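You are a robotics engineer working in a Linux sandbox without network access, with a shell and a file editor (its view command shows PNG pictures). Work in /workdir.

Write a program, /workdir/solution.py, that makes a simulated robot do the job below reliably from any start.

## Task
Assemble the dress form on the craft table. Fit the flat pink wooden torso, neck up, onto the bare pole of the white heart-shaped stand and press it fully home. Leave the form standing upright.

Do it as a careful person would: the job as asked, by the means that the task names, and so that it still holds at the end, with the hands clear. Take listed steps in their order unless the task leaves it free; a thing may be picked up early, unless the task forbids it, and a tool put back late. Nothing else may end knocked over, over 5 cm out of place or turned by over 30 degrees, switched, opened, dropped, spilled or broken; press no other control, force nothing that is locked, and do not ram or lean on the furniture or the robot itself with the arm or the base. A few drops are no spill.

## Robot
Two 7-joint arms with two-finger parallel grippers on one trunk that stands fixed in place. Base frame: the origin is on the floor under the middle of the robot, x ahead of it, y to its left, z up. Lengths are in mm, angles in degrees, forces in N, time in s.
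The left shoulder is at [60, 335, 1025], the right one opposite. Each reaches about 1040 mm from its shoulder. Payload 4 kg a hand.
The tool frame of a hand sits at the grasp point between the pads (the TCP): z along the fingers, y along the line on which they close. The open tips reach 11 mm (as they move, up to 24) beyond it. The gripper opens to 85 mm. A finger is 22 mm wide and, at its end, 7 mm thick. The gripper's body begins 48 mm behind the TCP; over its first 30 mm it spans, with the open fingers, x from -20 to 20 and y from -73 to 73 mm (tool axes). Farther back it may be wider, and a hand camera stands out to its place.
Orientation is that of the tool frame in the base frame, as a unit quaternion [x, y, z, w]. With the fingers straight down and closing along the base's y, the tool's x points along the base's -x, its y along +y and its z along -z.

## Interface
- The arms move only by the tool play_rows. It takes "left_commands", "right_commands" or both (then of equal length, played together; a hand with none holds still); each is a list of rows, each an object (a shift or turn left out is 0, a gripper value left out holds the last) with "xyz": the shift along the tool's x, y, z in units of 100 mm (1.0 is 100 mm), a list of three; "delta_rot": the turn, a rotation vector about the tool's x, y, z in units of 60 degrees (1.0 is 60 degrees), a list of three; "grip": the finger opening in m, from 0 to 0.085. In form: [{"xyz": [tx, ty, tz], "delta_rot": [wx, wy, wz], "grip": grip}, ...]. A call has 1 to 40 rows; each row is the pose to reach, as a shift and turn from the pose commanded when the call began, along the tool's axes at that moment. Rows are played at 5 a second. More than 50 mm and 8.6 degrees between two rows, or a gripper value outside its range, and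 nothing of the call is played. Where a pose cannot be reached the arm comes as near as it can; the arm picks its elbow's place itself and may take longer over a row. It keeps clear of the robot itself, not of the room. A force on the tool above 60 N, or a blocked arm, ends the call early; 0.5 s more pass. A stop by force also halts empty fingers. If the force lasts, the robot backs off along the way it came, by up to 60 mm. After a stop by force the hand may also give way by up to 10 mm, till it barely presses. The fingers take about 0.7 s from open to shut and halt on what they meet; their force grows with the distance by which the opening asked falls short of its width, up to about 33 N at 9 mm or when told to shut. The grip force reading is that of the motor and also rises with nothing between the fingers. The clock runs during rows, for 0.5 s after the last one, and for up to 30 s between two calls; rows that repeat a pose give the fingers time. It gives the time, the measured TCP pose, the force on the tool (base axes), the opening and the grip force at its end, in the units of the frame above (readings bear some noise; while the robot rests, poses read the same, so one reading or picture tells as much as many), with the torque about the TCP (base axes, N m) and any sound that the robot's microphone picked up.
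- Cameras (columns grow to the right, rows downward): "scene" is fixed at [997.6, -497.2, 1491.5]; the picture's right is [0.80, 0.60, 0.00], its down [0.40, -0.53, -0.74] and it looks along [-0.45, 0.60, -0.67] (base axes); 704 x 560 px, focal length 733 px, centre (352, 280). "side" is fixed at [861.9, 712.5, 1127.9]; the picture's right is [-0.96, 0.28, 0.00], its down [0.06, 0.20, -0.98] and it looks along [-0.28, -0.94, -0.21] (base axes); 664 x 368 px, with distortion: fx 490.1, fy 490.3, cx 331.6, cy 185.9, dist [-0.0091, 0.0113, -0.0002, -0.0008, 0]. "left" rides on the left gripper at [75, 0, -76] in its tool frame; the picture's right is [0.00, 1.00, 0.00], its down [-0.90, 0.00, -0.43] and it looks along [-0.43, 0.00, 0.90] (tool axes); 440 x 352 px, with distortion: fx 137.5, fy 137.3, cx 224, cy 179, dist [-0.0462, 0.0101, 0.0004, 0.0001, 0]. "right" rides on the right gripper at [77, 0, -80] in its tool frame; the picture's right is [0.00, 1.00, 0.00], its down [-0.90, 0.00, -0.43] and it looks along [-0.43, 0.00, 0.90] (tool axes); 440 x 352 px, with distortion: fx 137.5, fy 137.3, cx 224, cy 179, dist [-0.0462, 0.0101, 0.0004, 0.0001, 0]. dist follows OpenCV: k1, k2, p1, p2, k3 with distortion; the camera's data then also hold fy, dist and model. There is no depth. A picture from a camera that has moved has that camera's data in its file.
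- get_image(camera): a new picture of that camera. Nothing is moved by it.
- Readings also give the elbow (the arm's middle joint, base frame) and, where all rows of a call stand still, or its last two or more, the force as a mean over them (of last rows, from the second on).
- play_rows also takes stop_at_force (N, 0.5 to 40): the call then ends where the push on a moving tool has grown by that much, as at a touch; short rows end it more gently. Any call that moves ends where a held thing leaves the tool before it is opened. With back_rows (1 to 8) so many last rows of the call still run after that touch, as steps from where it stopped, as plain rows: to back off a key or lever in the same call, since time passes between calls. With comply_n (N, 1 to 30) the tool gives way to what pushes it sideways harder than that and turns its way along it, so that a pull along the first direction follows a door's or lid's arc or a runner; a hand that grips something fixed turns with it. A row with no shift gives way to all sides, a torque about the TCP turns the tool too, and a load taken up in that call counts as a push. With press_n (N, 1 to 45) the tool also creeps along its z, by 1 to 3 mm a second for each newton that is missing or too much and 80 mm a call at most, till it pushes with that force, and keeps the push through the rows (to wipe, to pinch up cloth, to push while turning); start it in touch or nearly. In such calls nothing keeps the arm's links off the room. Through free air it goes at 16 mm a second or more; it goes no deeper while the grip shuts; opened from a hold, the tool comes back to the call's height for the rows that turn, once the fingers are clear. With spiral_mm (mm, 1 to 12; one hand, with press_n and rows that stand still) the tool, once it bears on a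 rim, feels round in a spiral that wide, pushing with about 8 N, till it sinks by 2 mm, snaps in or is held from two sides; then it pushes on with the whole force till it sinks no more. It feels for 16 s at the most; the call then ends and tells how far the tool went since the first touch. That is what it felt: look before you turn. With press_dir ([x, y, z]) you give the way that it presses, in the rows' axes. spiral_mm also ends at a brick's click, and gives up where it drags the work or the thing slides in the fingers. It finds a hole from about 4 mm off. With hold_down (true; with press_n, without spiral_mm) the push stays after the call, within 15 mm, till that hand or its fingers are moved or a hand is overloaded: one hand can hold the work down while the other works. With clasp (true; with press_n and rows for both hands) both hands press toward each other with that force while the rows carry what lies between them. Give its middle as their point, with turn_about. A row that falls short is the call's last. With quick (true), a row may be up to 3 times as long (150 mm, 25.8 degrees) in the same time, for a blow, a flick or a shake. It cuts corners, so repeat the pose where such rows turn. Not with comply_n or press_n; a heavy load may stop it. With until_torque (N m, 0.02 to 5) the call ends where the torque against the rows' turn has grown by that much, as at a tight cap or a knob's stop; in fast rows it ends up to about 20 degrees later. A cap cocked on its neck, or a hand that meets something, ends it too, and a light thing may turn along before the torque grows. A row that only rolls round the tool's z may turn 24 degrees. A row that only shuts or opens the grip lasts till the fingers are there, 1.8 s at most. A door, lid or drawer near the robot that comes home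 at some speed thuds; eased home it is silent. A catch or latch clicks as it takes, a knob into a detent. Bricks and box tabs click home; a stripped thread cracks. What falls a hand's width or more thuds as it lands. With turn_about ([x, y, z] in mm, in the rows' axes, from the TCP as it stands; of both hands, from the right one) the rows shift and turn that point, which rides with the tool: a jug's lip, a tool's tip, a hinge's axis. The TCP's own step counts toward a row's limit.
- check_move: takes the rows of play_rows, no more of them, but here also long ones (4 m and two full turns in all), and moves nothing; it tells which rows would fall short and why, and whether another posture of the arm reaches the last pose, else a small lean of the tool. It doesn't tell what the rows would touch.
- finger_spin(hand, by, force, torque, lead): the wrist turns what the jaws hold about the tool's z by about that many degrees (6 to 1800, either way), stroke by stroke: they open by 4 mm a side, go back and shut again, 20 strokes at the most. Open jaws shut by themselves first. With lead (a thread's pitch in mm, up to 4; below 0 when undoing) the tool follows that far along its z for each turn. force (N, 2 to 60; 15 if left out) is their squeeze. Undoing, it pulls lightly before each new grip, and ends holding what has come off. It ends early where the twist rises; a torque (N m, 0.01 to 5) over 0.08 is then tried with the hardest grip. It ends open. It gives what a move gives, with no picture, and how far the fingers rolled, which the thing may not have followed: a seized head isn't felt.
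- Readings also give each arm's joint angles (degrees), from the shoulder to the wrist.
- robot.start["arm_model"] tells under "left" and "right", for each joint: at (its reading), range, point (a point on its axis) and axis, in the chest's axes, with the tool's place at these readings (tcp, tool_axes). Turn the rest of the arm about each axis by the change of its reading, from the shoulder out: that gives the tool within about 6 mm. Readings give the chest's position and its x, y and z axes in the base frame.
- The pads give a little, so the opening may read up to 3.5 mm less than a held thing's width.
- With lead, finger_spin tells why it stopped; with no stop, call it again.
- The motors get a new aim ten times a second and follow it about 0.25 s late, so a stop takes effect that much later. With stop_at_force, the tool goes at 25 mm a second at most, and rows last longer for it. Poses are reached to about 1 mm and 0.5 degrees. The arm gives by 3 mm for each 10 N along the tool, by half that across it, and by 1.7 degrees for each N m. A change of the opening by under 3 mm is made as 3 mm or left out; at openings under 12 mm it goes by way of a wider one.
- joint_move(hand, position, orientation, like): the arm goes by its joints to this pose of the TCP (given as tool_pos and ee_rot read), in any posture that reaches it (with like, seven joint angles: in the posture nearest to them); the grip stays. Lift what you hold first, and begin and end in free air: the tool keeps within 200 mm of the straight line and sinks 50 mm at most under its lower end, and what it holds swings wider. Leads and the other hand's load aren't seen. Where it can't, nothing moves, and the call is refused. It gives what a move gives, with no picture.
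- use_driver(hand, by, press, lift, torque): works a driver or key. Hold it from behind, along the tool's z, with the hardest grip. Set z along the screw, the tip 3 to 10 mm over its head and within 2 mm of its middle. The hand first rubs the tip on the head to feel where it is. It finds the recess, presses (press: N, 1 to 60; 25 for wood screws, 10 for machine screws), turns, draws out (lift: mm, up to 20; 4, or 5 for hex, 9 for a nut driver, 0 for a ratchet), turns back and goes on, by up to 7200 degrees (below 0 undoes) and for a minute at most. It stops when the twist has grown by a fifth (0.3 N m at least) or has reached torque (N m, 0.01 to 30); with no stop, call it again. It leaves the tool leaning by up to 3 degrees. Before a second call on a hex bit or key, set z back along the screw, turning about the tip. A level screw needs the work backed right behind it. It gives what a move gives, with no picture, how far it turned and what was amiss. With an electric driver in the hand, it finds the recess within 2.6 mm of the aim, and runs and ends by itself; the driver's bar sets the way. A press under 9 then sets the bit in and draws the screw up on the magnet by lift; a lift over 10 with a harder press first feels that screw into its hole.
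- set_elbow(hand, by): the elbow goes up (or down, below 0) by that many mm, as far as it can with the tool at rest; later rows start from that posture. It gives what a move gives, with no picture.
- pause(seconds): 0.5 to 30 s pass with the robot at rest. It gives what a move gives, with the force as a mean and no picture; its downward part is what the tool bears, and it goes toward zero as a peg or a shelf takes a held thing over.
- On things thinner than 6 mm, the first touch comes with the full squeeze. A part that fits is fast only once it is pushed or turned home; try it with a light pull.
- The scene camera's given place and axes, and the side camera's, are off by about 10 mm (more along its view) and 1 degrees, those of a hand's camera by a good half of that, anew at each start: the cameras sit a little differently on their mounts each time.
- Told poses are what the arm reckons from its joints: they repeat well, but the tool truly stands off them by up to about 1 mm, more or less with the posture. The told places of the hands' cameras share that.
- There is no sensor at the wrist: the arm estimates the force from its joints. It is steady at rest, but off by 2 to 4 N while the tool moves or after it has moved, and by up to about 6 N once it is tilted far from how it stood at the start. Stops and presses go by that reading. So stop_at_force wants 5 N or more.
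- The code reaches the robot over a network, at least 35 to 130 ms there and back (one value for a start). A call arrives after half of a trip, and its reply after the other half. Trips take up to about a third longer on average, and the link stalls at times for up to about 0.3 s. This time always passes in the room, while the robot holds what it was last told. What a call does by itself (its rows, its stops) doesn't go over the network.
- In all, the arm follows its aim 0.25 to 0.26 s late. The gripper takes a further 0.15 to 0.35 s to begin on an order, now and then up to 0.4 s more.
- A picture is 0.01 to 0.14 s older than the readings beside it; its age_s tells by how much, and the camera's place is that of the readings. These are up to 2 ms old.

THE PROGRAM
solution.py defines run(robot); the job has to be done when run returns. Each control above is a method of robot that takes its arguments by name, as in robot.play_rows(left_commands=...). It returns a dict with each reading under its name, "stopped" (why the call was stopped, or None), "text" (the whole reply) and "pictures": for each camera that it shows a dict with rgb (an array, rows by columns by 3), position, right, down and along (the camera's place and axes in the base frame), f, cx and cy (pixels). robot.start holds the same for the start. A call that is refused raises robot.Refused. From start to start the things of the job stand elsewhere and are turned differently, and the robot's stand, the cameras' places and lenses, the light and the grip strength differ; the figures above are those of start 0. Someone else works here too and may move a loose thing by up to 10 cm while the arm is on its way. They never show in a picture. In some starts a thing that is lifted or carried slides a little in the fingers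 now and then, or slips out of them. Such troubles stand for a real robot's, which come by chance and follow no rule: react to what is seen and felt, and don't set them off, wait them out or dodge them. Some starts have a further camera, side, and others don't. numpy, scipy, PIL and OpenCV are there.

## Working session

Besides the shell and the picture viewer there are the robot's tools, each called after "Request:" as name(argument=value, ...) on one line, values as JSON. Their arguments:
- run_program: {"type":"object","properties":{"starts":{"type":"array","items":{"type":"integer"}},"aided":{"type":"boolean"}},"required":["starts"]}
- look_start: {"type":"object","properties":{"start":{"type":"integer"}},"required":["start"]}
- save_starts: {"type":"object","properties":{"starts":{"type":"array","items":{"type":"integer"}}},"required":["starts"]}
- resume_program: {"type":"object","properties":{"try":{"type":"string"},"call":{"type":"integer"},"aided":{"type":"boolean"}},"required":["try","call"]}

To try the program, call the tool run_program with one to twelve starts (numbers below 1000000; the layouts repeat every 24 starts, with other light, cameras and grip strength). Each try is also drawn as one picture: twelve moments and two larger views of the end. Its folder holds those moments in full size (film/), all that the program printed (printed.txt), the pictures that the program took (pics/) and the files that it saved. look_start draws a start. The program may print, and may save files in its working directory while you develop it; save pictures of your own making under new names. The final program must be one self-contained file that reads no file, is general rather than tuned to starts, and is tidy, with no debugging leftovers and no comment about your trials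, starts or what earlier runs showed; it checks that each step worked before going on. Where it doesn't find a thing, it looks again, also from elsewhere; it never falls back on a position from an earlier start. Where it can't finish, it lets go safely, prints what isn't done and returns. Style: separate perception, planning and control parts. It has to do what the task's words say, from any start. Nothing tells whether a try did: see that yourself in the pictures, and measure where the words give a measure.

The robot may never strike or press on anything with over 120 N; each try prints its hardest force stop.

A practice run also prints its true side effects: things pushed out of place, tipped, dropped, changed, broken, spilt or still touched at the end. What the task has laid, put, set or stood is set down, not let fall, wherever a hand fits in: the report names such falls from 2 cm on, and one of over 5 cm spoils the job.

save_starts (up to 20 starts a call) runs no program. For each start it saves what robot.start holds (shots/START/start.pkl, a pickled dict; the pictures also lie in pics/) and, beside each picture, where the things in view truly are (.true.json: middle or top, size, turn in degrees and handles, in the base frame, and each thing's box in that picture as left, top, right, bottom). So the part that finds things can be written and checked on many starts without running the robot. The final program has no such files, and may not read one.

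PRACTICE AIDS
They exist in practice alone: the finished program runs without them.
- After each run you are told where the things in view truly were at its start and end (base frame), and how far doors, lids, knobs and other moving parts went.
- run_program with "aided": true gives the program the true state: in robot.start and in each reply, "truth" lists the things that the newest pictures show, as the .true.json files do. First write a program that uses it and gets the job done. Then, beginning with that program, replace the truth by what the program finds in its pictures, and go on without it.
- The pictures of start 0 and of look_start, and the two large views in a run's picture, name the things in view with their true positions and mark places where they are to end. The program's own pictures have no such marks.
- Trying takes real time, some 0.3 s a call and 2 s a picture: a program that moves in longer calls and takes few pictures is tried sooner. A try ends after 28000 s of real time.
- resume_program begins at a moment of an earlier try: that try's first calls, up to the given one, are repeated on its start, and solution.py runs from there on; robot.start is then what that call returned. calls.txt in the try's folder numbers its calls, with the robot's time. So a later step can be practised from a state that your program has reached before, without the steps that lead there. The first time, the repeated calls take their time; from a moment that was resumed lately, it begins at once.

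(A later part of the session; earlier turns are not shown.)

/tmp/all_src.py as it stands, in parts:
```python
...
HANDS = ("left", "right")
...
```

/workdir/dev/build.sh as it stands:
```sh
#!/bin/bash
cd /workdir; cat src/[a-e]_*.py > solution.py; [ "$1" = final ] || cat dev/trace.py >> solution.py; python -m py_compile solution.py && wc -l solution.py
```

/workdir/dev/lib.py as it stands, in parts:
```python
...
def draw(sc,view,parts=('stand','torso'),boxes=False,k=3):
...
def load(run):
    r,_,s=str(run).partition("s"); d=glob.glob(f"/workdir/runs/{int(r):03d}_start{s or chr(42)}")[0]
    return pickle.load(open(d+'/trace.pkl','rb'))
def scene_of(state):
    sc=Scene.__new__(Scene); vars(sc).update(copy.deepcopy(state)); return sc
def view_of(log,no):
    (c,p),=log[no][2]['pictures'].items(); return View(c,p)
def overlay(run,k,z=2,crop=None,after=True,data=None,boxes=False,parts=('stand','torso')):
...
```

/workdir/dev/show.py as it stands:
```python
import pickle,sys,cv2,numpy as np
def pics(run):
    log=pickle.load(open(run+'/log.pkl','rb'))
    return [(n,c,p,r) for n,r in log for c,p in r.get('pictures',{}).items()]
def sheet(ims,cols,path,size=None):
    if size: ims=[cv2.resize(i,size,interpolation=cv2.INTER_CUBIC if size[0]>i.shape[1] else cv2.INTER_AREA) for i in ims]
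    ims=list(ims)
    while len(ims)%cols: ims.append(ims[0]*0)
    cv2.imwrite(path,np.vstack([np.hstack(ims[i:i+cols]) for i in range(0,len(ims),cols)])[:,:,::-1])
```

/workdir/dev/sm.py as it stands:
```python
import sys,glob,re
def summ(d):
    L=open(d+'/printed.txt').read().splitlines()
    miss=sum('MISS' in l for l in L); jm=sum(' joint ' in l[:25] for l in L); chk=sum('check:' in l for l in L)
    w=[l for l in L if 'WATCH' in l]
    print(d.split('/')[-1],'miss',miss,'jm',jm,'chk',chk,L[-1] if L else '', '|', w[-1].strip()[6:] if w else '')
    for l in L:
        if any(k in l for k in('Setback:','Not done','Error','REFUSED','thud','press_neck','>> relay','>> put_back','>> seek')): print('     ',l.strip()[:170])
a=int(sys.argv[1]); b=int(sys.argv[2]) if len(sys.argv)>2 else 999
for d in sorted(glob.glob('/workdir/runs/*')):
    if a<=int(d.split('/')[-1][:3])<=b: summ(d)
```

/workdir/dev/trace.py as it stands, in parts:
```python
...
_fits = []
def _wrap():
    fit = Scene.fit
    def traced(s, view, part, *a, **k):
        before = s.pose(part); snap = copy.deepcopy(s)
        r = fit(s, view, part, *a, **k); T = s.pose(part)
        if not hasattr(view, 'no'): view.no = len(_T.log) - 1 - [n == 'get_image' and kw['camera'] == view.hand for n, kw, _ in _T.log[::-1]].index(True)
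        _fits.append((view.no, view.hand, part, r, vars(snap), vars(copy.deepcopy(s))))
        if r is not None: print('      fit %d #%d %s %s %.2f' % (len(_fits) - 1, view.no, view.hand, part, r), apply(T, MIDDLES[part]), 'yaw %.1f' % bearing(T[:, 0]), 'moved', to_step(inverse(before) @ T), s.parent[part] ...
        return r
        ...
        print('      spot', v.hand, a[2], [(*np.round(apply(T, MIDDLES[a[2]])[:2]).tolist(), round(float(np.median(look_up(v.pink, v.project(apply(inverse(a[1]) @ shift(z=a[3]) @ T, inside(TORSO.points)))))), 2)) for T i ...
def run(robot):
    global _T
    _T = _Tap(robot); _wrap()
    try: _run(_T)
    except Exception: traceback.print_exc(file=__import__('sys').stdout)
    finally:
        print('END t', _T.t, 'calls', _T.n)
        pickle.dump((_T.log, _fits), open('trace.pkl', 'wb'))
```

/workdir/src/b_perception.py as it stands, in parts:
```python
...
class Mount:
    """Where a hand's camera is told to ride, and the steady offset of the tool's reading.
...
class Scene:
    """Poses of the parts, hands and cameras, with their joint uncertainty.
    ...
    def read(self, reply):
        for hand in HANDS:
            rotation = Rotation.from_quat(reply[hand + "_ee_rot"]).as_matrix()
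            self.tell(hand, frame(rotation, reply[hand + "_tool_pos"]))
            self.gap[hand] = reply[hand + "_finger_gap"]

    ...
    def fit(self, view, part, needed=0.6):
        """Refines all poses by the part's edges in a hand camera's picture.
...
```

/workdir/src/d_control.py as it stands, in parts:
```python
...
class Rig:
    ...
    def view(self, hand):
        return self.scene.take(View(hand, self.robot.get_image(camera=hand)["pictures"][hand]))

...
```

```bash
cd /workdir/dev; python - <<'E'
s=open('trace.py').read()
s=s.replace("_fits.append((view.no, view.hand, part, r, vars(snap), vars(copy.deepcopy(s))))","_fits.append((view.no, view.hand, part, r, _plain(snap), _plain(copy.deepcopy(s))))")
s=s.replace("def _wrap():","def _plain(s): return {**vars(s), 'mount': {h: vars(m) for h, m in s.mount.items()}}\ndef _wrap():")
s=s.replace("        print('END t', _T.t, 'calls', _T.n)\n        pickle.dump((_T.log, _fits), open('trace.pkl', 'wb'))","        pickle.dump((_T.log, _fits), open('trace.pkl', 'wb'))\n        print('END t', _T.t, 'calls', _T.n)")
# keep the tool's reply short: write the trace to a file
s=s.replace("def run(robot):\n    global _T\n","def run(robot):\n    global _T\n    import sys; out = sys.stdout; sys.stdout = open('trace.txt', 'w')\n")
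s=s.rstrip()+"\n        sys.stdout.close(); sys.stdout = out; L = open('trace.txt').read().splitlines()\n        print('\\n'.join([l for l in L if l.startswith(('Setback', 'Not done', 'The dress', 'Traceback')) or 'Error' in l][-8:]), 'misses', sum('MISS' in l for l in L))\n"
open('trace.py','w').write(s)
s=open('lib.py').read()
s=s.replace("vars(sc).update(copy.deepcopy(state)); return sc","vars(sc).update(copy.deepcopy(state))\n    for h,m in list(sc.mount.items()): sc.mount[h]=Mount.__new__(Mount); vars(sc.mount[h]).update(m)\n    return sc")
open('lib.py','w').write(s)
s=open('sm.py').read()
s=s.replace("L=open(d+'/printed.txt').read().splitlines()","L=open((glob.glob(d+'/trace.txt')+[d+'/printed.txt'])[0]).read().splitlines()")
open('sm.py','w').write(s)
E
python sm.py 20; for s in 3 5; do grep -E "WATCH|MISS|SETBACK|>>|spot" ../runs/020_start$s/printed.txt | cut -c1-150; echo; done
```

```text
020_start1 miss 1 jm 0 chk 0 _pickle.PicklingError: Can't pickle <class '<run_path>.Mount'>: import of module '<run_path>' failed | off [ 0.18 -0.1  -8.4 ] in torso xz [0.04 0.19] grasp [-5.58 65.44] dip 22.4
      _pickle.PicklingError: Can't pickle <class '<run_path>.Mount'>: import of module '<run_path>' failed
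020_start3 miss 2 jm 3 chk 0 _pickle.PicklingError: Can't pickle <class '<run_path>.Mount'>: import of module '<run_path>' failed | off [ 0.02  0.23 -9.06] in torso xz [ 0.15 -0.19] grasp [-6.61 66.41] dip 21.2
      Setback: the left hand did not get where it was sent
      >> seek_stand ['left'] t87.4
      _pickle.PicklingError: Can't pickle <class '<run_path>.Mount'>: import of module '<run_path>' failed
020_start4 miss 0 jm 0 chk 0 _pickle.PicklingError: Can't pickle <class '<run_path>.Mount'>: import of module '<run_path>' failed | off [-0.39 -0.08 -9.69] in torso xz [-0.3  -0.09] grasp [-3.76 66.78] dip 24.2
      Setback: the stand is not where it was
      _pickle.PicklingError: Can't pickle <class '<run_path>.Mount'>: import of module '<run_path>' failed
020_start5 miss 1 jm 2 chk 0 _pickle.PicklingError: Can't pickle <class '<run_path>.Mount'>: import of module '<run_path>' failed | off [-0.31 -0.28 -8.85] in torso xz [-0.43 -0.02] grasp [-1.63 69.24] dip 26.1
      Setback: the fingers did not close on the torso
      Setback: the fingers did not close on the torso
      >> put_back [] t58.8
      Setback: the torso slipped out of the fingers
      _pickle.PicklingError: Can't pickle <class '<run_path>.Mount'>: import of module '<run_path>' failed
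>> fetch [] t0.0
>> survey [] t0.0
      spot left stand [(838.0, -145.0, -0.54), (859.0, 81.0, -0.47), (803.0, 77.0, -0.54), (1051.0, -182.0, -0.44), (1061.0, -113.0, -0.15)]
      spot left torso [(828.0, 78.0, 0.17), (1044.0, -150.0, -0.15), (1048.0, -306.0, 0.1), (1076.0, -112.0, -0.1), (1050.0, -208.0, -0.11)]
>> pick ['left'] t16.7
<< SETBACK pick the left hand did not get where it was sent
<< SETBACK fetch the left hand did not get where it was sent
>> fetch [] t33.1
>> survey [] t33.1
>> pick ['left'] t60.4
>> pass_over [] t74.2
>> fit_torso [] t83.7
>> present [] t83.7
>> seek_stand ['left'] t87.4
      spot left stand [(789.0, -229.0, -0.38), (1058.0, -190.0, -0.42), (1065.0, -147.0, -0.58), (942.0, -390.0, 0.27), (711.0, -457.0, -0.11)]
      WATCH off [46.23 83.44 27.37] in torso xz [ 84.72 -44.58] grasp [-6.85 66.7 ] dip 21.3
      WATCH off [ 0.69 -0.55 25.15] in torso xz [0.39 0.81] grasp [-7.14 66.36] dip 21.5
>> thread [np.float64(28.132919487063255)] t114.9
      WATCH off [ 0.43 -0.22  5.48] in torso xz [0.28 0.4 ] grasp [-7.06 66.34] dip 21.4
      MISS [ 1.01 -0.04] aimed [0. 0.]
      WATCH off [ 0.41 -0.14  4.54] in torso xz [0.29 0.32] grasp [-6.85 66.08] dip 21.3
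      MISS [0.71 0.08] aimed [0. 0.]
      WATCH off [ 0.24 -0.07  5.04] in torso xz [0.17 0.17] grasp [-6.79 66.07] dip 21.3
      WATCH off [ 0.02  0.23 -9.06] in torso xz [ 0.15 -0.19] grasp [-6.61 66.41] dip 21.2
>> press ['right', 20.0] t129.9
>> inspect [] t139.0
>> withdraw [] t139.0

>> fetch [] t0.0
>> survey [] t0.0
      spot left stand [(833.0, 15.0, -0.05), (753.0, 91.0, -0.53), (1071.0, 481.0, -0.51), (940.0, -132.0, -0.12), (943.0, -169.0, -0.58)]
      spot left torso [(720.0, 90.0, 0.11), (936.0, -136.0, -0.18), (963.0, -152.0, -0.13), (970.0, -100.0, -0.15), (1053.0, -474.0, 0.32)]
>> pick ['left'] t16.6
>> pass_over [] t33.7
<< SETBACK pass_over the fingers did not close on the torso
>> pass_over [] t49.3
<< SETBACK pass_over the fingers did not close on the torso
>> put_back [] t58.8
>> lay_down ['left'] t58.8
<< SETBACK lay_down the torso slipped out of the fingers
<< SETBACK put_back the torso slipped out of the fingers
>> fetch [] t62.1
>> survey [] t62.1
      spot left torso [(768.0, 126.0, 0.13), (944.0, -166.0, -0.21), (940.0, -130.0, -0.16), (950.0, -310.0, 0.15), (976.0, -108.0, -0.16)]
>> pick ['left'] t76.9
>> pass_over [] t90.4
>> fit_torso [] t100.4
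>> present [] t100.4
      WATCH off [-1.3   0.4  24.96] in torso xz [-0.68 -1.15] grasp [-2.65 69.53] dip 26.1
>> thread [np.float64(43.52657675095825)] t113.6
      WATCH off [ 0.03 -0.54  6.72] in torso xz [-0.35  0.42] grasp [-1.98 69.19] dip 26.1
      MISS [ 0.03 -0.66] aimed [0. 0.]
      WATCH off [-0.2  -0.66  4.9 ] in torso xz [-0.59  0.35] grasp [-1.81 68.85] dip 26.1
      WATCH off [-0.31 -0.28 -8.85] in torso xz [-0.43 -0.02] grasp [-1.63 69.24] dip 26.1
>> press ['right', 20.0] t125.1
>> inspect [] t134.2
      spot left stand [(837.0, 3.0, -0.19), (960.0, -350.0, 0.21), (770.0, -35.0, -0.55), (932.0, -67.0, 0.22), (869.0, 75.0, -0.04)]
>> withdraw [] t134.2
```

```bash
cd /workdir/dev; sed -n '/>> pick/,/SETBACK fetch/p' ../runs/020_start3/printed.txt | head -22 | grep -v "truth heart"| cut -c1-190; echo; sed -n '/>> pick/,/SETBACK put_back/p' ../runs/020_start5/printed.txt | head -62| grep -v "truth heart"| cut -c1-190; echo;  sed -n '/>> fit_torso/,/>> thread/p' ../runs/020_start3/printed.txt | cut -c1-170;  sed -n '/>> fit_torso/,/>> thread/p' ../runs/020_start4/printed.txt | cut -c1-170
```

```text
>> pick ['left'] t16.7
   #11 t21.3 play_ left x20 [776.4, 113.0, 1087.7] F [-1.4, 1.7, -1.1] gap 64.4 0.1 q [20, 43, -3, 43, 12, 66, 42]  
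   #12 t25.5 play_ left x18 [803.3, 77.9, 878.6] F [-1.0, 1.2, -1.3] gap 64.4 0.0 q [27, 56, 9, 56, 6, 41, -28]  
        truth pink  [823.0, 80.0, 766.0] -90.0 90
      fit 4 #13 left stand 0.96 [ 837.02 -148.03  757.04] yaw -2.5 moved [-5.66  1.27 -0.31 -0.03  0.01 -0.21] table table 757.0
      fit 5 #13 left torso 1.00 [826.53  78.52 763.02] yaw 90.0 moved [-0.65 -0.36  0.03 -0.01  0.    0.03] table table 757.1
   #14 t27.8 play_ left x8 [803.2, 78.8, 1047.0] F [0.3, 0.6, -1.4] gap 64.4 0.1 q [25, 51, 8, 34, 5, 67, -23]  
   #15 t28.8 joint left x0 [783.2, 101.1, 1048.1] F [0.0, 1.2, -1.1] gap 64.4 0.1 q [23, 50, 6, 34, 3, 72, -20]  
   #16 t31.8 play_ left x12 [839.2, 78.1, 823.6] F [-5.1, 2.0, 7.2] gap 64.4 0.1 q [23, 68, 7, 36, 3, 52, -23]  
        truth pink  [823.0, 80.0, 766.0] -90.0 90
      fit 6 #17 left stand 0.95 [ 835.51 -148.15  757.38] yaw -2.7 moved [-0.79  0.02  0.29 -0.02  0.02 -0.14] table table 757.4
      fit 7 #17 left torso 1.00 [825.71  78.49 763.8 ] yaw 90.0 moved [ 0.04  0.42  0.49 -0.01  0.    0.01] table table 757.8
   #18 t33.1 play_ left x3 [846.8, 73.6, 808.5] F [-17.8, 1.3, 21.3] gap 64.4 0.1 q [22, 71, 6, 33, 3, 53, -22]  
<< SETBACK pick the left hand did not get where it was sent
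<< SETBACK fetch the left hand did not get where it was sent
>> pick ['left'] t60.4
   #31 t64.3 play_ left x15 [809.1, 79.0, 883.2] F [-1.2, 0.6, 0.4] gap 64.4 0.1 q [23, 59, 3, 45, 8, 53, -25]  
        truth pink  [823.0, 80.0, 766.0] -90.0 90
      fit 12 #32 left stand 0.96 [ 834.69 -147.83  757.97] yaw -2.9 moved [-0.14  0.1  -0.11 -0.02 -0.02 -0.13] table table 757.9

>> pick ['left'] t16.6
   #11 t20.8 play_ left x18 [735.3, 117.0, 941.0] F [0.7, -0.3, 0.8] gap 64.4 0.0 q [21, 48, 4, 55, 2, 60, 46]  
   #12 t23.6 play_ left x11 [740.1, 83.7, 892.5] F [-0.9, 1.5, 0.4] gap 64.4 0.1 q [26, 60, 15, 38, -10, 74, -17]  
        truth pink  [723.0, 80.0, 766.0] -90.0 90
      fit 4 #13 left stand 0.77 [838.98   3.55 761.24] yaw -118.0 moved [ 4.7   1.03  0.66  0.03  0.03 -0.21] table table 761.2
      fit 5 #13 left torso 1.00 [723.28  80.95 767.31] yaw 90.0 moved [ 0.17 -0.1   0.13 -0.01  0.    0.01] table table 761.3
   #15 t24.9 play_ left x3 [752.0, 79.9, 824.7] F [-1.5, 1.1, -1.3] gap 64.4 0.0 q [26, 64, 14, 40, -10, 67, -17]  
        truth pink  [723.0, 80.0, 766.0] -90.0 90
      fit 6 #16 left stand 0.84 [838.64   3.63 761.47] yaw -118.0 moved [ 0.16 -0.24  0.12 -0.01 -0.01  0.04] table table 761.4
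      fit 7 #16 left torso 1.00 [723.43  81.01 767.51] yaw 89.9 moved [ 0.   -0.11  0.12  0.    0.01  0.  ] table table 761.5
   #17 t26.1 play_ left x3 [756.1, 79.8, 798.6] F [-0.9, 0.5, -0.2] gap 64.4 0.0 q [25, 67, 14, 40, -11, 65, -17]  
   #18 t29.2 play_ left x11 [757.9, 79.2, 779.6] F [-1.4, 0.0, 2.0] gap 64.4 0.6 q [25, 68, 14, 40, -11, 63, -17]  stopped in row 11 (left hand): the force on the tool changed by as much as 
   #19 t30.1 play_ left x2 [759.1, 80.4, 783.1] F [-0.9, 1.1, 0.2] gap 64.4 0.0 q [25, 68, 14, 39, -11, 64, -17]  
   #20 t32.2 play_ left x2 [759.0, 80.3, 783.1] F [-0.6, 0.8, 0.1] gap 47.7 27.5 q [25, 68, 14, 39, -11, 64, -17]  
   #21 t33.7 play_ left x5 [759.5, 81.3, 812.8] F [-0.4, -0.8, -0.5] gap 47.7 27.7 q [25, 67, 14, 38, -10, 67, -17]  
>> pass_over [] t33.7
   #22 t36.5 play_ left x11 [693.6, 107.9, 1049.9] F [-0.7, 2.1, -1.1] gap 47.7 28.1 q [25, 47, 14, 35, -8, 89, -16]  
   #23 t38.1 joint left x0 [710.5, 141.5, 1050.0] F [-0.1, -0.5, -0.7] gap 47.7 27.3 q [18, 48, 5, 33, -4, 89, 0]  
   #24 t40.6 play_ left x10 [747.9, 129.1, 870.0] F [0.4, 0.4, 0.5] gap 47.7 28.1 q [18, 58, 4, 45, -4, 67, 1]  
        truth pink  [726.0, 135.0, 823.0] -105.0 140
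      fit 8 #25 left stand 0.83 [838.95   3.72 760.26] yaw -117.9 moved [-0.01 -0.02  0.04 -0.   -0.    0.02] table table 760.2
   #27 t42.4 play_ right x2 [669.4, 100.6, 853.2] F [-1.5, -2.7, 0.0] gap 48.5 0.0 q [-16, 114, -84, 97, 27, -33, -4]  
        truth pink  [726.0, 135.0, 824.0] -105.0 140
      fit 9 #28 right torso 0.81 [714.52 140.18 854.32] yaw 73.7 moved [-0.29 -0.58  1.63 -0.16  0.9  -0.92] left table 760.3
   #29 t44.5 play_ right x7 [701.0, 139.3, 854.9] F [-1.9, -3.2, -0.5] gap 48.1 0.0 q [-9, 113, -87, 89, 27, -32, -5]  
   #30 t46.0 play_ right x2 [701.4, 139.0, 854.5] F [-0.1, -3.2, -1.9] gap 0.0 21.0 q [-9, 112, -87, 88, 27, -32, -6]  
   #31 t47.6 play_ right x2 [701.3, 139.1, 854.7] F [-0.9, -3.2, -1.1] gap 47.7 0.1 q [-9, 112, -87, 88, 27, -32, -6]  
   #32 t49.3 play_ right x6 [655.5, 86.5, 855.8] F [-2.1, -4.1, 0.5] gap 47.7 0.0 q [-18, 113, -82, 102, 27, -37, -3]  
<< SETBACK pass_over the fingers did not close on the torso
Setback: the fingers did not close on the torso
>> pass_over [] t49.3
   #34 t50.3 play_ left x2 [748.4, 129.4, 869.4] F [1.1, -0.9, 0.1] gap 47.7 28.0 q [18, 58, 5, 45, -4, 67, -1]  
        truth pink  [727.0, 135.0, 822.0] -104.0 141
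      fit 10 #35 left stand 0.85 [838.81   3.79 760.31] yaw -118.0 moved [-0.04  0.02  0.   -0.    0.    0.02] table table 760.3
   #37 t51.4 play_ right x2 [669.2, 100.7, 852.5] F [-1.2, -3.8, -0.4] gap 47.7 0.1 q [-16, 114, -84, 97, 28, -33, -5]  
        truth pink  [727.0, 135.0, 822.0] -104.0 141
      fit 11 #38 right torso 0.78 [716.19 139.93 853.66] yaw 74.6 moved [-0.07 -1.43  0.85 -0.27  0.51 -0.24] left table 760.3
   #39 t53.7 play_ right x7 [702.6, 139.3, 854.7] F [-1.7, -1.9, 0.8] gap 47.7 0.2 q [-9, 112, -86, 88, 27, -31, -6]  
   #40 t55.2 play_ right x2 [703.7, 139.1, 854.1] F [1.4, -2.5, -0.7] gap 0.0 16.0 q [-9, 112, -87, 88, 28, -31, -7]  
   #41 t56.9 play_ right x2 [703.5, 139.3, 854.4] F [0.2, -1.6, 0.9] gap 48.5 0.0 q [-9, 112, -87, 88, 28, -31, -7]  
   #42 t58.8 play_ right x6 [658.7, 86.1, 854.2] F [-0.2, -1.5, -0.4] gap 48.5 0.1 q [-18, 114, -83, 101, 27, -35, -2]  
<< SETBACK pass_over the fingers did not close on the torso
Setback: the fingers did not close on the torso
>> put_back [] t58.8
>> lay_down ['left'] t58.8
   #43 t60.5 play_ left x9 [734.3, 133.4, 932.5] F [0.4, 0.6, -0.7] gap 36.5 0.0 q [18, 53, 5, 44, -3, 73, -1]  stopped in row 4 (left hand): the held thing left the tool; the commanded pose
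   #44 t62.1 joint left x0 [702.0, 135.1, 1050.9] F [-0.2, 0.8, -0.5] gap 0.0 22.5 q [21, 48, 6, 33, 0, 90, -18]  
<< SETBACK lay_down the torso slipped out of the fingers
<< SETBACK put_back the torso slipped out of the fingers
>> pick ['left'] t76.9
   #56 t80.6 play_ left x13 [774.2, 124.1, 889.1] F [-0.8, -0.3, -0.3] gap 64.4 0.1 q [16, 58, 0, 43, 1, 65, -3]  
        truth pink  [768.0, 125.0, 766.0] -103.0 90
      fit 16 #57 left stand 0.91 [838.91   3.92 760.43] yaw -118.0 moved [ 0.03 -0.08  0.09  0.01 -0.01 -0.05] table table 760.3
      fit 17 #57 left torso 1.00 [768.21 126.35 766.17] yaw 76.7 moved [ 0.04 -0.13 -0.13 -0.01  0.    0.  ] table table 760.2
   #59 t81.9 play_ left x3 [792.0, 120.0, 822.3] F [1.1, -0.6, -0.6] gap 64.4 0.0 q [16, 64, 0, 41, 1, 60, -3]  

>> fit_torso [] t83.7
>> present [] t83.7
   #53 t87.4 play_ left x14 [654.5, 231.6, 948.0] F [-0.8, 0.9, -0.8] gap 85.2 0.1 q [23, 26, 15, 114, 13, -4, -22]  
        truth heart [833.0, -148.0, 812.0] -3.0 0
        truth pink  [803.0, 100.0, 851.0] -105.0 90
>> seek_stand ['left'] t87.4
   #56 t89.9 play_ left x9 [613.2, -31.9, 1028.6] F [-0.3, 2.9, -2.0] gap 85.2 0.0 q [64, 28, 33, 94, 8, 20, -32]  
        truth heart [833.0, -148.0, 812.0] -3.0 0
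        truth pink  [803.0, 100.0, 851.0] -105.0 90
      fit 21 #57 left stand 0.82 [ 833.43 -147.59  759.81] yaw -2.9 moved [-0.    0.2   0.04 -0.02  0.01 -0.02] table table 759.7
   #58 t96.5 play_ right x9 [790.8, 97.1, 1049.5] F [-3.8, 0.6, -0.9] gap 12.0 28.3 q [-13, 88, -89, 76, 2, -9, -4]  
   #59 t101.3 joint right x0 [829.1, -150.0, 1049.8] F [-2.4, -0.5, -1.8] gap 12.0 27.6 q [-28, 56, -61, 84, -48, -6, -83]  
   #60 t103.1 play_ right x6 [828.5, -148.7, 958.1] F [-2.3, -0.9, -2.2] gap 12.0 27.5 q [-31, 73, -71, 88, -34, -17, -81]  
   #62 t105.9 play_ left x9 [802.2, -98.4, 837.5] F [-0.1, 0.8, -1.0] gap 85.2 0.0 q [-7, 89, -68, 66, 67, 0, 12]  
        truth heart [787.0, -231.0, 812.0] -13.0 0
        truth pink  [834.0, -145.0, 948.0] -147.0 1
        truth heart [787.0, -231.0, 812.0] -13.0 0
        truth pink  [834.0, -146.0, 948.0] -147.0 1
      fit 22 #63 left stand 0.00 [ 833.43 -147.59  759.81] yaw -2.9 moved [0. 0. 0. 0. 0. 0.] table table 759.7
      spot left stand [(789.0, -229.0, -0.38), (1058.0, -190.0, -0.42), (1065.0, -147.0, -0.58), (942.0, -390.0, 0.27), (711.0, -457.0, -0.11)]
      fit 23 #63 left stand 0.94 [ 788.28 -230.23  759.83] yaw -12.3 moved [-0.8  -1.58  0.1   0.01 -0.03 -0.27] table table 759.8
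      fit 24 #63 left torso 0.90 [ 833.72 -146.34  947.62] yaw 33.3 moved [ 1.04  2.12  0.08 -0.05 -0.01  0.29] right table 759.8
      fit 26 #64 right torso 0.92 [ 834.02 -146.14  947.66] yaw 33.3 moved [ 0.41  0.03 -0.24  0.24  0.01  0.05] right table 759.9
      WATCH off [46.23 83.44 27.37] in torso xz [ 84.72 -44.58] grasp [-6.85 66.7 ] dip 21.3
   #66 t110.0 play_ left x10 [613.6, 39.9, 949.7] F [-1.2, 3.1, -2.1] gap 85.2 0.1 q [59, 31, 34, 109, -16, 2, -8]  
        truth heart [787.0, -231.0, 812.0] -13.0 0
        truth pink  [833.0, -146.0, 948.0] -147.0 1
      fit 27 #67 left stand 0.92 [ 787.77 -228.86  759.94] yaw -12.5 moved [-0.3  -0.06 -0.    0.01  0.   -0.14] table table 759.9
   #69 t112.0 play_ right x6 [782.8, -231.1, 956.2] F [-2.6, -2.1, -0.8] gap 12.0 27.3 q [-43, 73, -75, 100, -30, -23, -83]  
   #71 t114.9 play_ left x10 [760.7, -179.0, 837.9] F [-0.5, 1.3, -0.6] gap 85.2 0.0 q [0, 89, -68, 63, 44, 2, 36]  
        truth heart [787.0, -231.0, 812.0] -13.0 0
        truth pink  [788.0, -229.0, 946.0] -152.0 0
        truth heart [787.0, -231.0, 812.0] -13.0 0
        truth pink  [788.0, -229.0, 946.0] -152.0 0
      fit 28 #72 left stand 0.93 [ 788.07 -229.01  759.98] yaw -12.9 moved [ 0.33 -0.08  0.04  0.01 -0.01 -0.37] table table 760.0
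      fit 29 #72 left torso 0.97 [ 788.46 -229.36  945.66] yaw 28.5 moved [ 0.15  0.32 -0.04 -0.    0.02  0.16] right table 760.0
      fit 30 #73 right stand 0.94 [ 788.21 -228.57  760.09] yaw -12.9 moved [-0.    0.49  0.13  0.02  0.02  0.02] table table 760.1
      fit 31 #73 right torso 0.91 [ 788.77 -229.2   945.59] yaw 28.5 moved [ 0.06  0.02 -0.06  0.08  0.02  0.03] right table 760.1
      WATCH off [ 0.69 -0.55 25.15] in torso xz [0.39 0.81] grasp [-7.14 66.36] dip 21.5
>> thread [np.float64(28.132919487063255)] t114.9
>> fit_torso [] t45.0
>> present [] t45.0
   #34 t48.3 play_ left x12 [757.5, 264.7, 947.9] F [2.9, 3.0, -1.9] gap 85.3 0.0 q [11, 35, 7, 95, -8, 5, 4]  
        truth heart [934.0, -27.0, 812.0] -124.0 0
        truth pink  [808.0, 138.0, 850.0] -104.0 90
      fit 12 #35 left stand 0.93 [936.92 -25.66 760.06] yaw -123.7 moved [-0.04  0.    0.   -0.   -0.01  0.03] table table 760.0
   #37 t55.3 play_ right x31 [933.0, -28.8, 955.7] F [0.2, 0.3, -0.4] gap 12.0 26.1 q [9, 64, -3, 49, -78, 25, -87]  
   #39 t58.0 play_ left x10 [900.2, 16.8, 836.2] F [-1.7, 3.9, 0.7] gap 85.3 0.1 q [-12, 95, -81, 49, 35, 16, 56]  
        truth heart [964.0, 31.0, 812.0] -116.0 0
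        truth pink  [936.0, -29.0, 945.0] -141.0 0
        truth heart [964.0, 31.0, 812.0] -116.0 0
        truth pink  [936.0, -29.0, 945.0] -141.0 0
      fit 13 #40 left stand 0.05 [936.92 -25.66 760.06] yaw -123.7 moved [0. 0. 0. 0. 0. 0.] table table 760.0
      spot left stand [(1049.0, -97.0, -0.15), (953.0, 27.0, -0.54), (1058.0, -144.0, -0.47), (723.0, -393.0, -0.1), (1064.0, -71.0, -0.15)]
      fit 14 #40 left stand 0.35 [1049.34  -96.81  760.03] yaw -114.0 moved [0. 0. 0. 0. 0. 0.] table table 760.0
      fit 15 #40 left stand 0.07 [952.9   26.77 760.03] yaw 162.0 moved [0. 0. 0. 0. 0. 0.] table table 760.0
      fit 16 #40 left stand 0.50 [1058.36 -143.71  760.03] yaw 54.0 moved [0. 0. 0. 0. 0. 0.] table table 760.0
      fit 17 #40 left stand 0.38 [ 722.52 -393.46  760.03] yaw 60.0 moved [0. 0. 0. 0. 0. 0.] table table 760.0
      fit 18 #40 left stand 0.42 [1064.3   -70.9   760.03] yaw 6.0 moved [0. 0. 0. 0. 0. 0.] table table 760.0
<< SETBACK present the stand is not where it was
<< SETBACK fit_torso the stand is not where it was
Setback: the stand is not where it was
>> fit_torso [] t58.0
>> present [] t58.0
   #43 t62.0 play_ left x10 [757.6, 216.9, 948.5] F [2.2, 4.0, -1.1] gap 85.3 0.0 q [18, 36, 11, 94, -8, 5, 0]  
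        truth heart [964.0, 31.0, 812.0] -116.0 0
        truth pink  [936.0, -29.0, 945.0] -141.0 0
      fit 19 #44 left stand 0.10 [936.92 -25.66 760.06] yaw -123.7 moved [0. 0. 0. 0. 0. 0.] table table 760.0
      spot left stand [(967.0, 37.0, -0.02), (1054.0, -140.0, -0.47), (1045.0, -93.0, -0.1), (1051.0, -64.0, -0.1), (641.0, 489.0, 0.04)]
      fit 20 #44 left stand 0.84 [966.66  34.05 760.03] yaw -116.1 moved [ 3.36  1.    0.01 -0.   -0.02  3.88] table table 760.0
   #46 t64.2 play_ left x3 [786.3, 268.7, 947.3] F [1.4, 3.1, -1.7] gap 85.3 0.0 q [10, 38, 6, 89, -7, 8, 3]  
        truth heart [964.0, 31.0, 812.0] -116.0 0
        truth pink  [936.0, -29.0, 945.0] -141.0 0
      fit 21 #47 left stand 0.77 [966.57  33.98 760.05] yaw -115.4 moved [ 0.11 -0.05  0.01 -0.   -0.    0.7 ] table table 760.0
   #49 t65.8 play_ right x5 [961.8, 32.3, 957.1] F [-0.8, 0.0, -1.4] gap 12.0 25.5 q [21, 69, 10, 37, -71, 19, -113]  
   #51 t68.7 play_ left x11 [931.9, 79.7, 835.5] F [-0.7, 4.3, -2.5] gap 85.3 0.1 q [-12, 96, -83, 34, 21, 32, 74]  
        truth heart [964.0, 31.0, 812.0] -116.0 0
        truth pink  [965.0, 31.0, 946.0] -148.0 0
        truth heart [964.0, 31.0, 812.0] -116.0 0
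        truth pink  [965.0, 32.0, 946.0] -148.0 0
      fit 22 #52 left stand 0.78 [967.35  32.21 760.23] yaw -115.4 moved [1.26 1.46 0.18 0.01 0.01 0.01] table table 760.2
      fit 23 #52 left torso 0.95 [966.5   33.16 945.81] yaw 32.0 moved [-0.46  0.    0.3  -0.    0.01 -0.35] right table 760.3
      fit 24 #53 right stand 0.88 [967.05  33.37 760.49] yaw -115.5 moved [-0.65 -0.31  0.14 -0.01 -0.   -0.11] table table 760.5
      fit 25 #53 right torso 0.90 [966.72  33.66 945.87] yaw 31.9 moved [ 0.03  0.13 -0.39  0.07 -0.1  -0.01] right table 760.4
      WATCH off [-1.21  1.25 25.06] in torso xz [-0.4  -1.83] grasp [-4.48 66.63] dip 24.2
>> thread [np.float64(32.1295587538234)] t68.7
```

```bash
cd /workdir; python - <<'E'
import json,glob,collections
D=collections.defaultdict(list)
for s in range(24):
    seen={}
    for f in glob.glob(f'shots/{s}/pics/*.true.json'):
        j=json.load(open(f)); j=j if isinstance(j,list) else j.get('things',j)
        for t in j: seen[(t['name'],tuple(t.get('centre') or t.get('top') or ()))]=t
    for (n,c) in seen:
        if any(k in n for k in('torso','stand','form')): D[n].append(c)
import numpy as np
for n,c in D.items(): c=np.array(c); print(n,len(c),c.min(0),c.max(0))
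E
grep -h "torso 0\|torso 1" runs/020_start*/printed.txt | grep " left table\| right table" | awk '{print $4,$6,$(NF-2)}' | sort | uniq -c | sort -k2,2 -k4,4 -k3,3 | awk '{printf "%s %s %s x%s; ",$2,$4,$3,$1}'
```

```text
heart-shaped stand 24 [ 721. -320.  812.] [955.  56. 812.]
pink torso 5 [723.  80. 766.] [773. 130. 766.]
left right 0.82 x1; left right 0.85 x1; left right 0.87 x1; left right 0.88 x1; left right 0.90 x1; left right 0.93 x2; left right 0.94 x3; left right 0.95 x3; left right 0.97 x1; left right 0.98 x1; left right 1.00 x6; right left 0.73 x1; right left 0.74 x1; right left 0.76 x1; right left 0.78 x1; right left 0.81 x1; right left 0.82 x1; right right 0.90 x2; right right 0.91 x2; right right 0.92 x1; right right 0.93 x3; right right 0.94 x2; right right 0.96 x5; right right 0.98 x2; 
```

```bash
cd /workdir/dev; cat > v.py <<'E'
from lib import *
def scene_old(state):
    sc=Scene.__new__(Scene); vars(sc).update(copy.deepcopy(state))
    for h in HANDS:
        m=Mount.__new__(Mount); m.pose=sc.mount[h]; m.offset=np.eye(4); sc.mount[h]=m
    return sc
ims=[]
for run in ('19s4','19s3'):
    log,fits=load(run)
    ks=[k for k,f in enumerate(fits) if f[1]=='right' and f[2]=='torso' and f[5]['parent'].get('torso')=='left']
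    k=ks[0] if run=='19s4' else 191
    for kk in (k-1,k):
        no=fits[kk][0]; sc=scene_old(fits[kk][5]); v=view_of(log,no)
        if kk<k: print(run,'giver fit',copy.deepcopy(sc).fit(v,'torso'))
        else: print(fits[kk][3])
        ims.append(draw(sc,v,k=2))
cv2.imwrite('/tmp/a.png',np.vstack([np.hstack(ims[:2]),np.hstack(ims[2:])])[...,::-1])
E
python v.py; python - <<'E'
import json
j=json.load(open('/workdir/shots/0/pics/000_scene.true.json')); j=j if isinstance(j,list) else j.get('things',j)
print([(t['name'],t.get('centre')) for t in j])
E
```

```text
19s4 giver fit 1.0
0.7671232876712328
19s3 giver fit 0.4142857142857143
0.631578947368421
[('heart-shaped stand', [904.0, -16.0, 812.0])]
```

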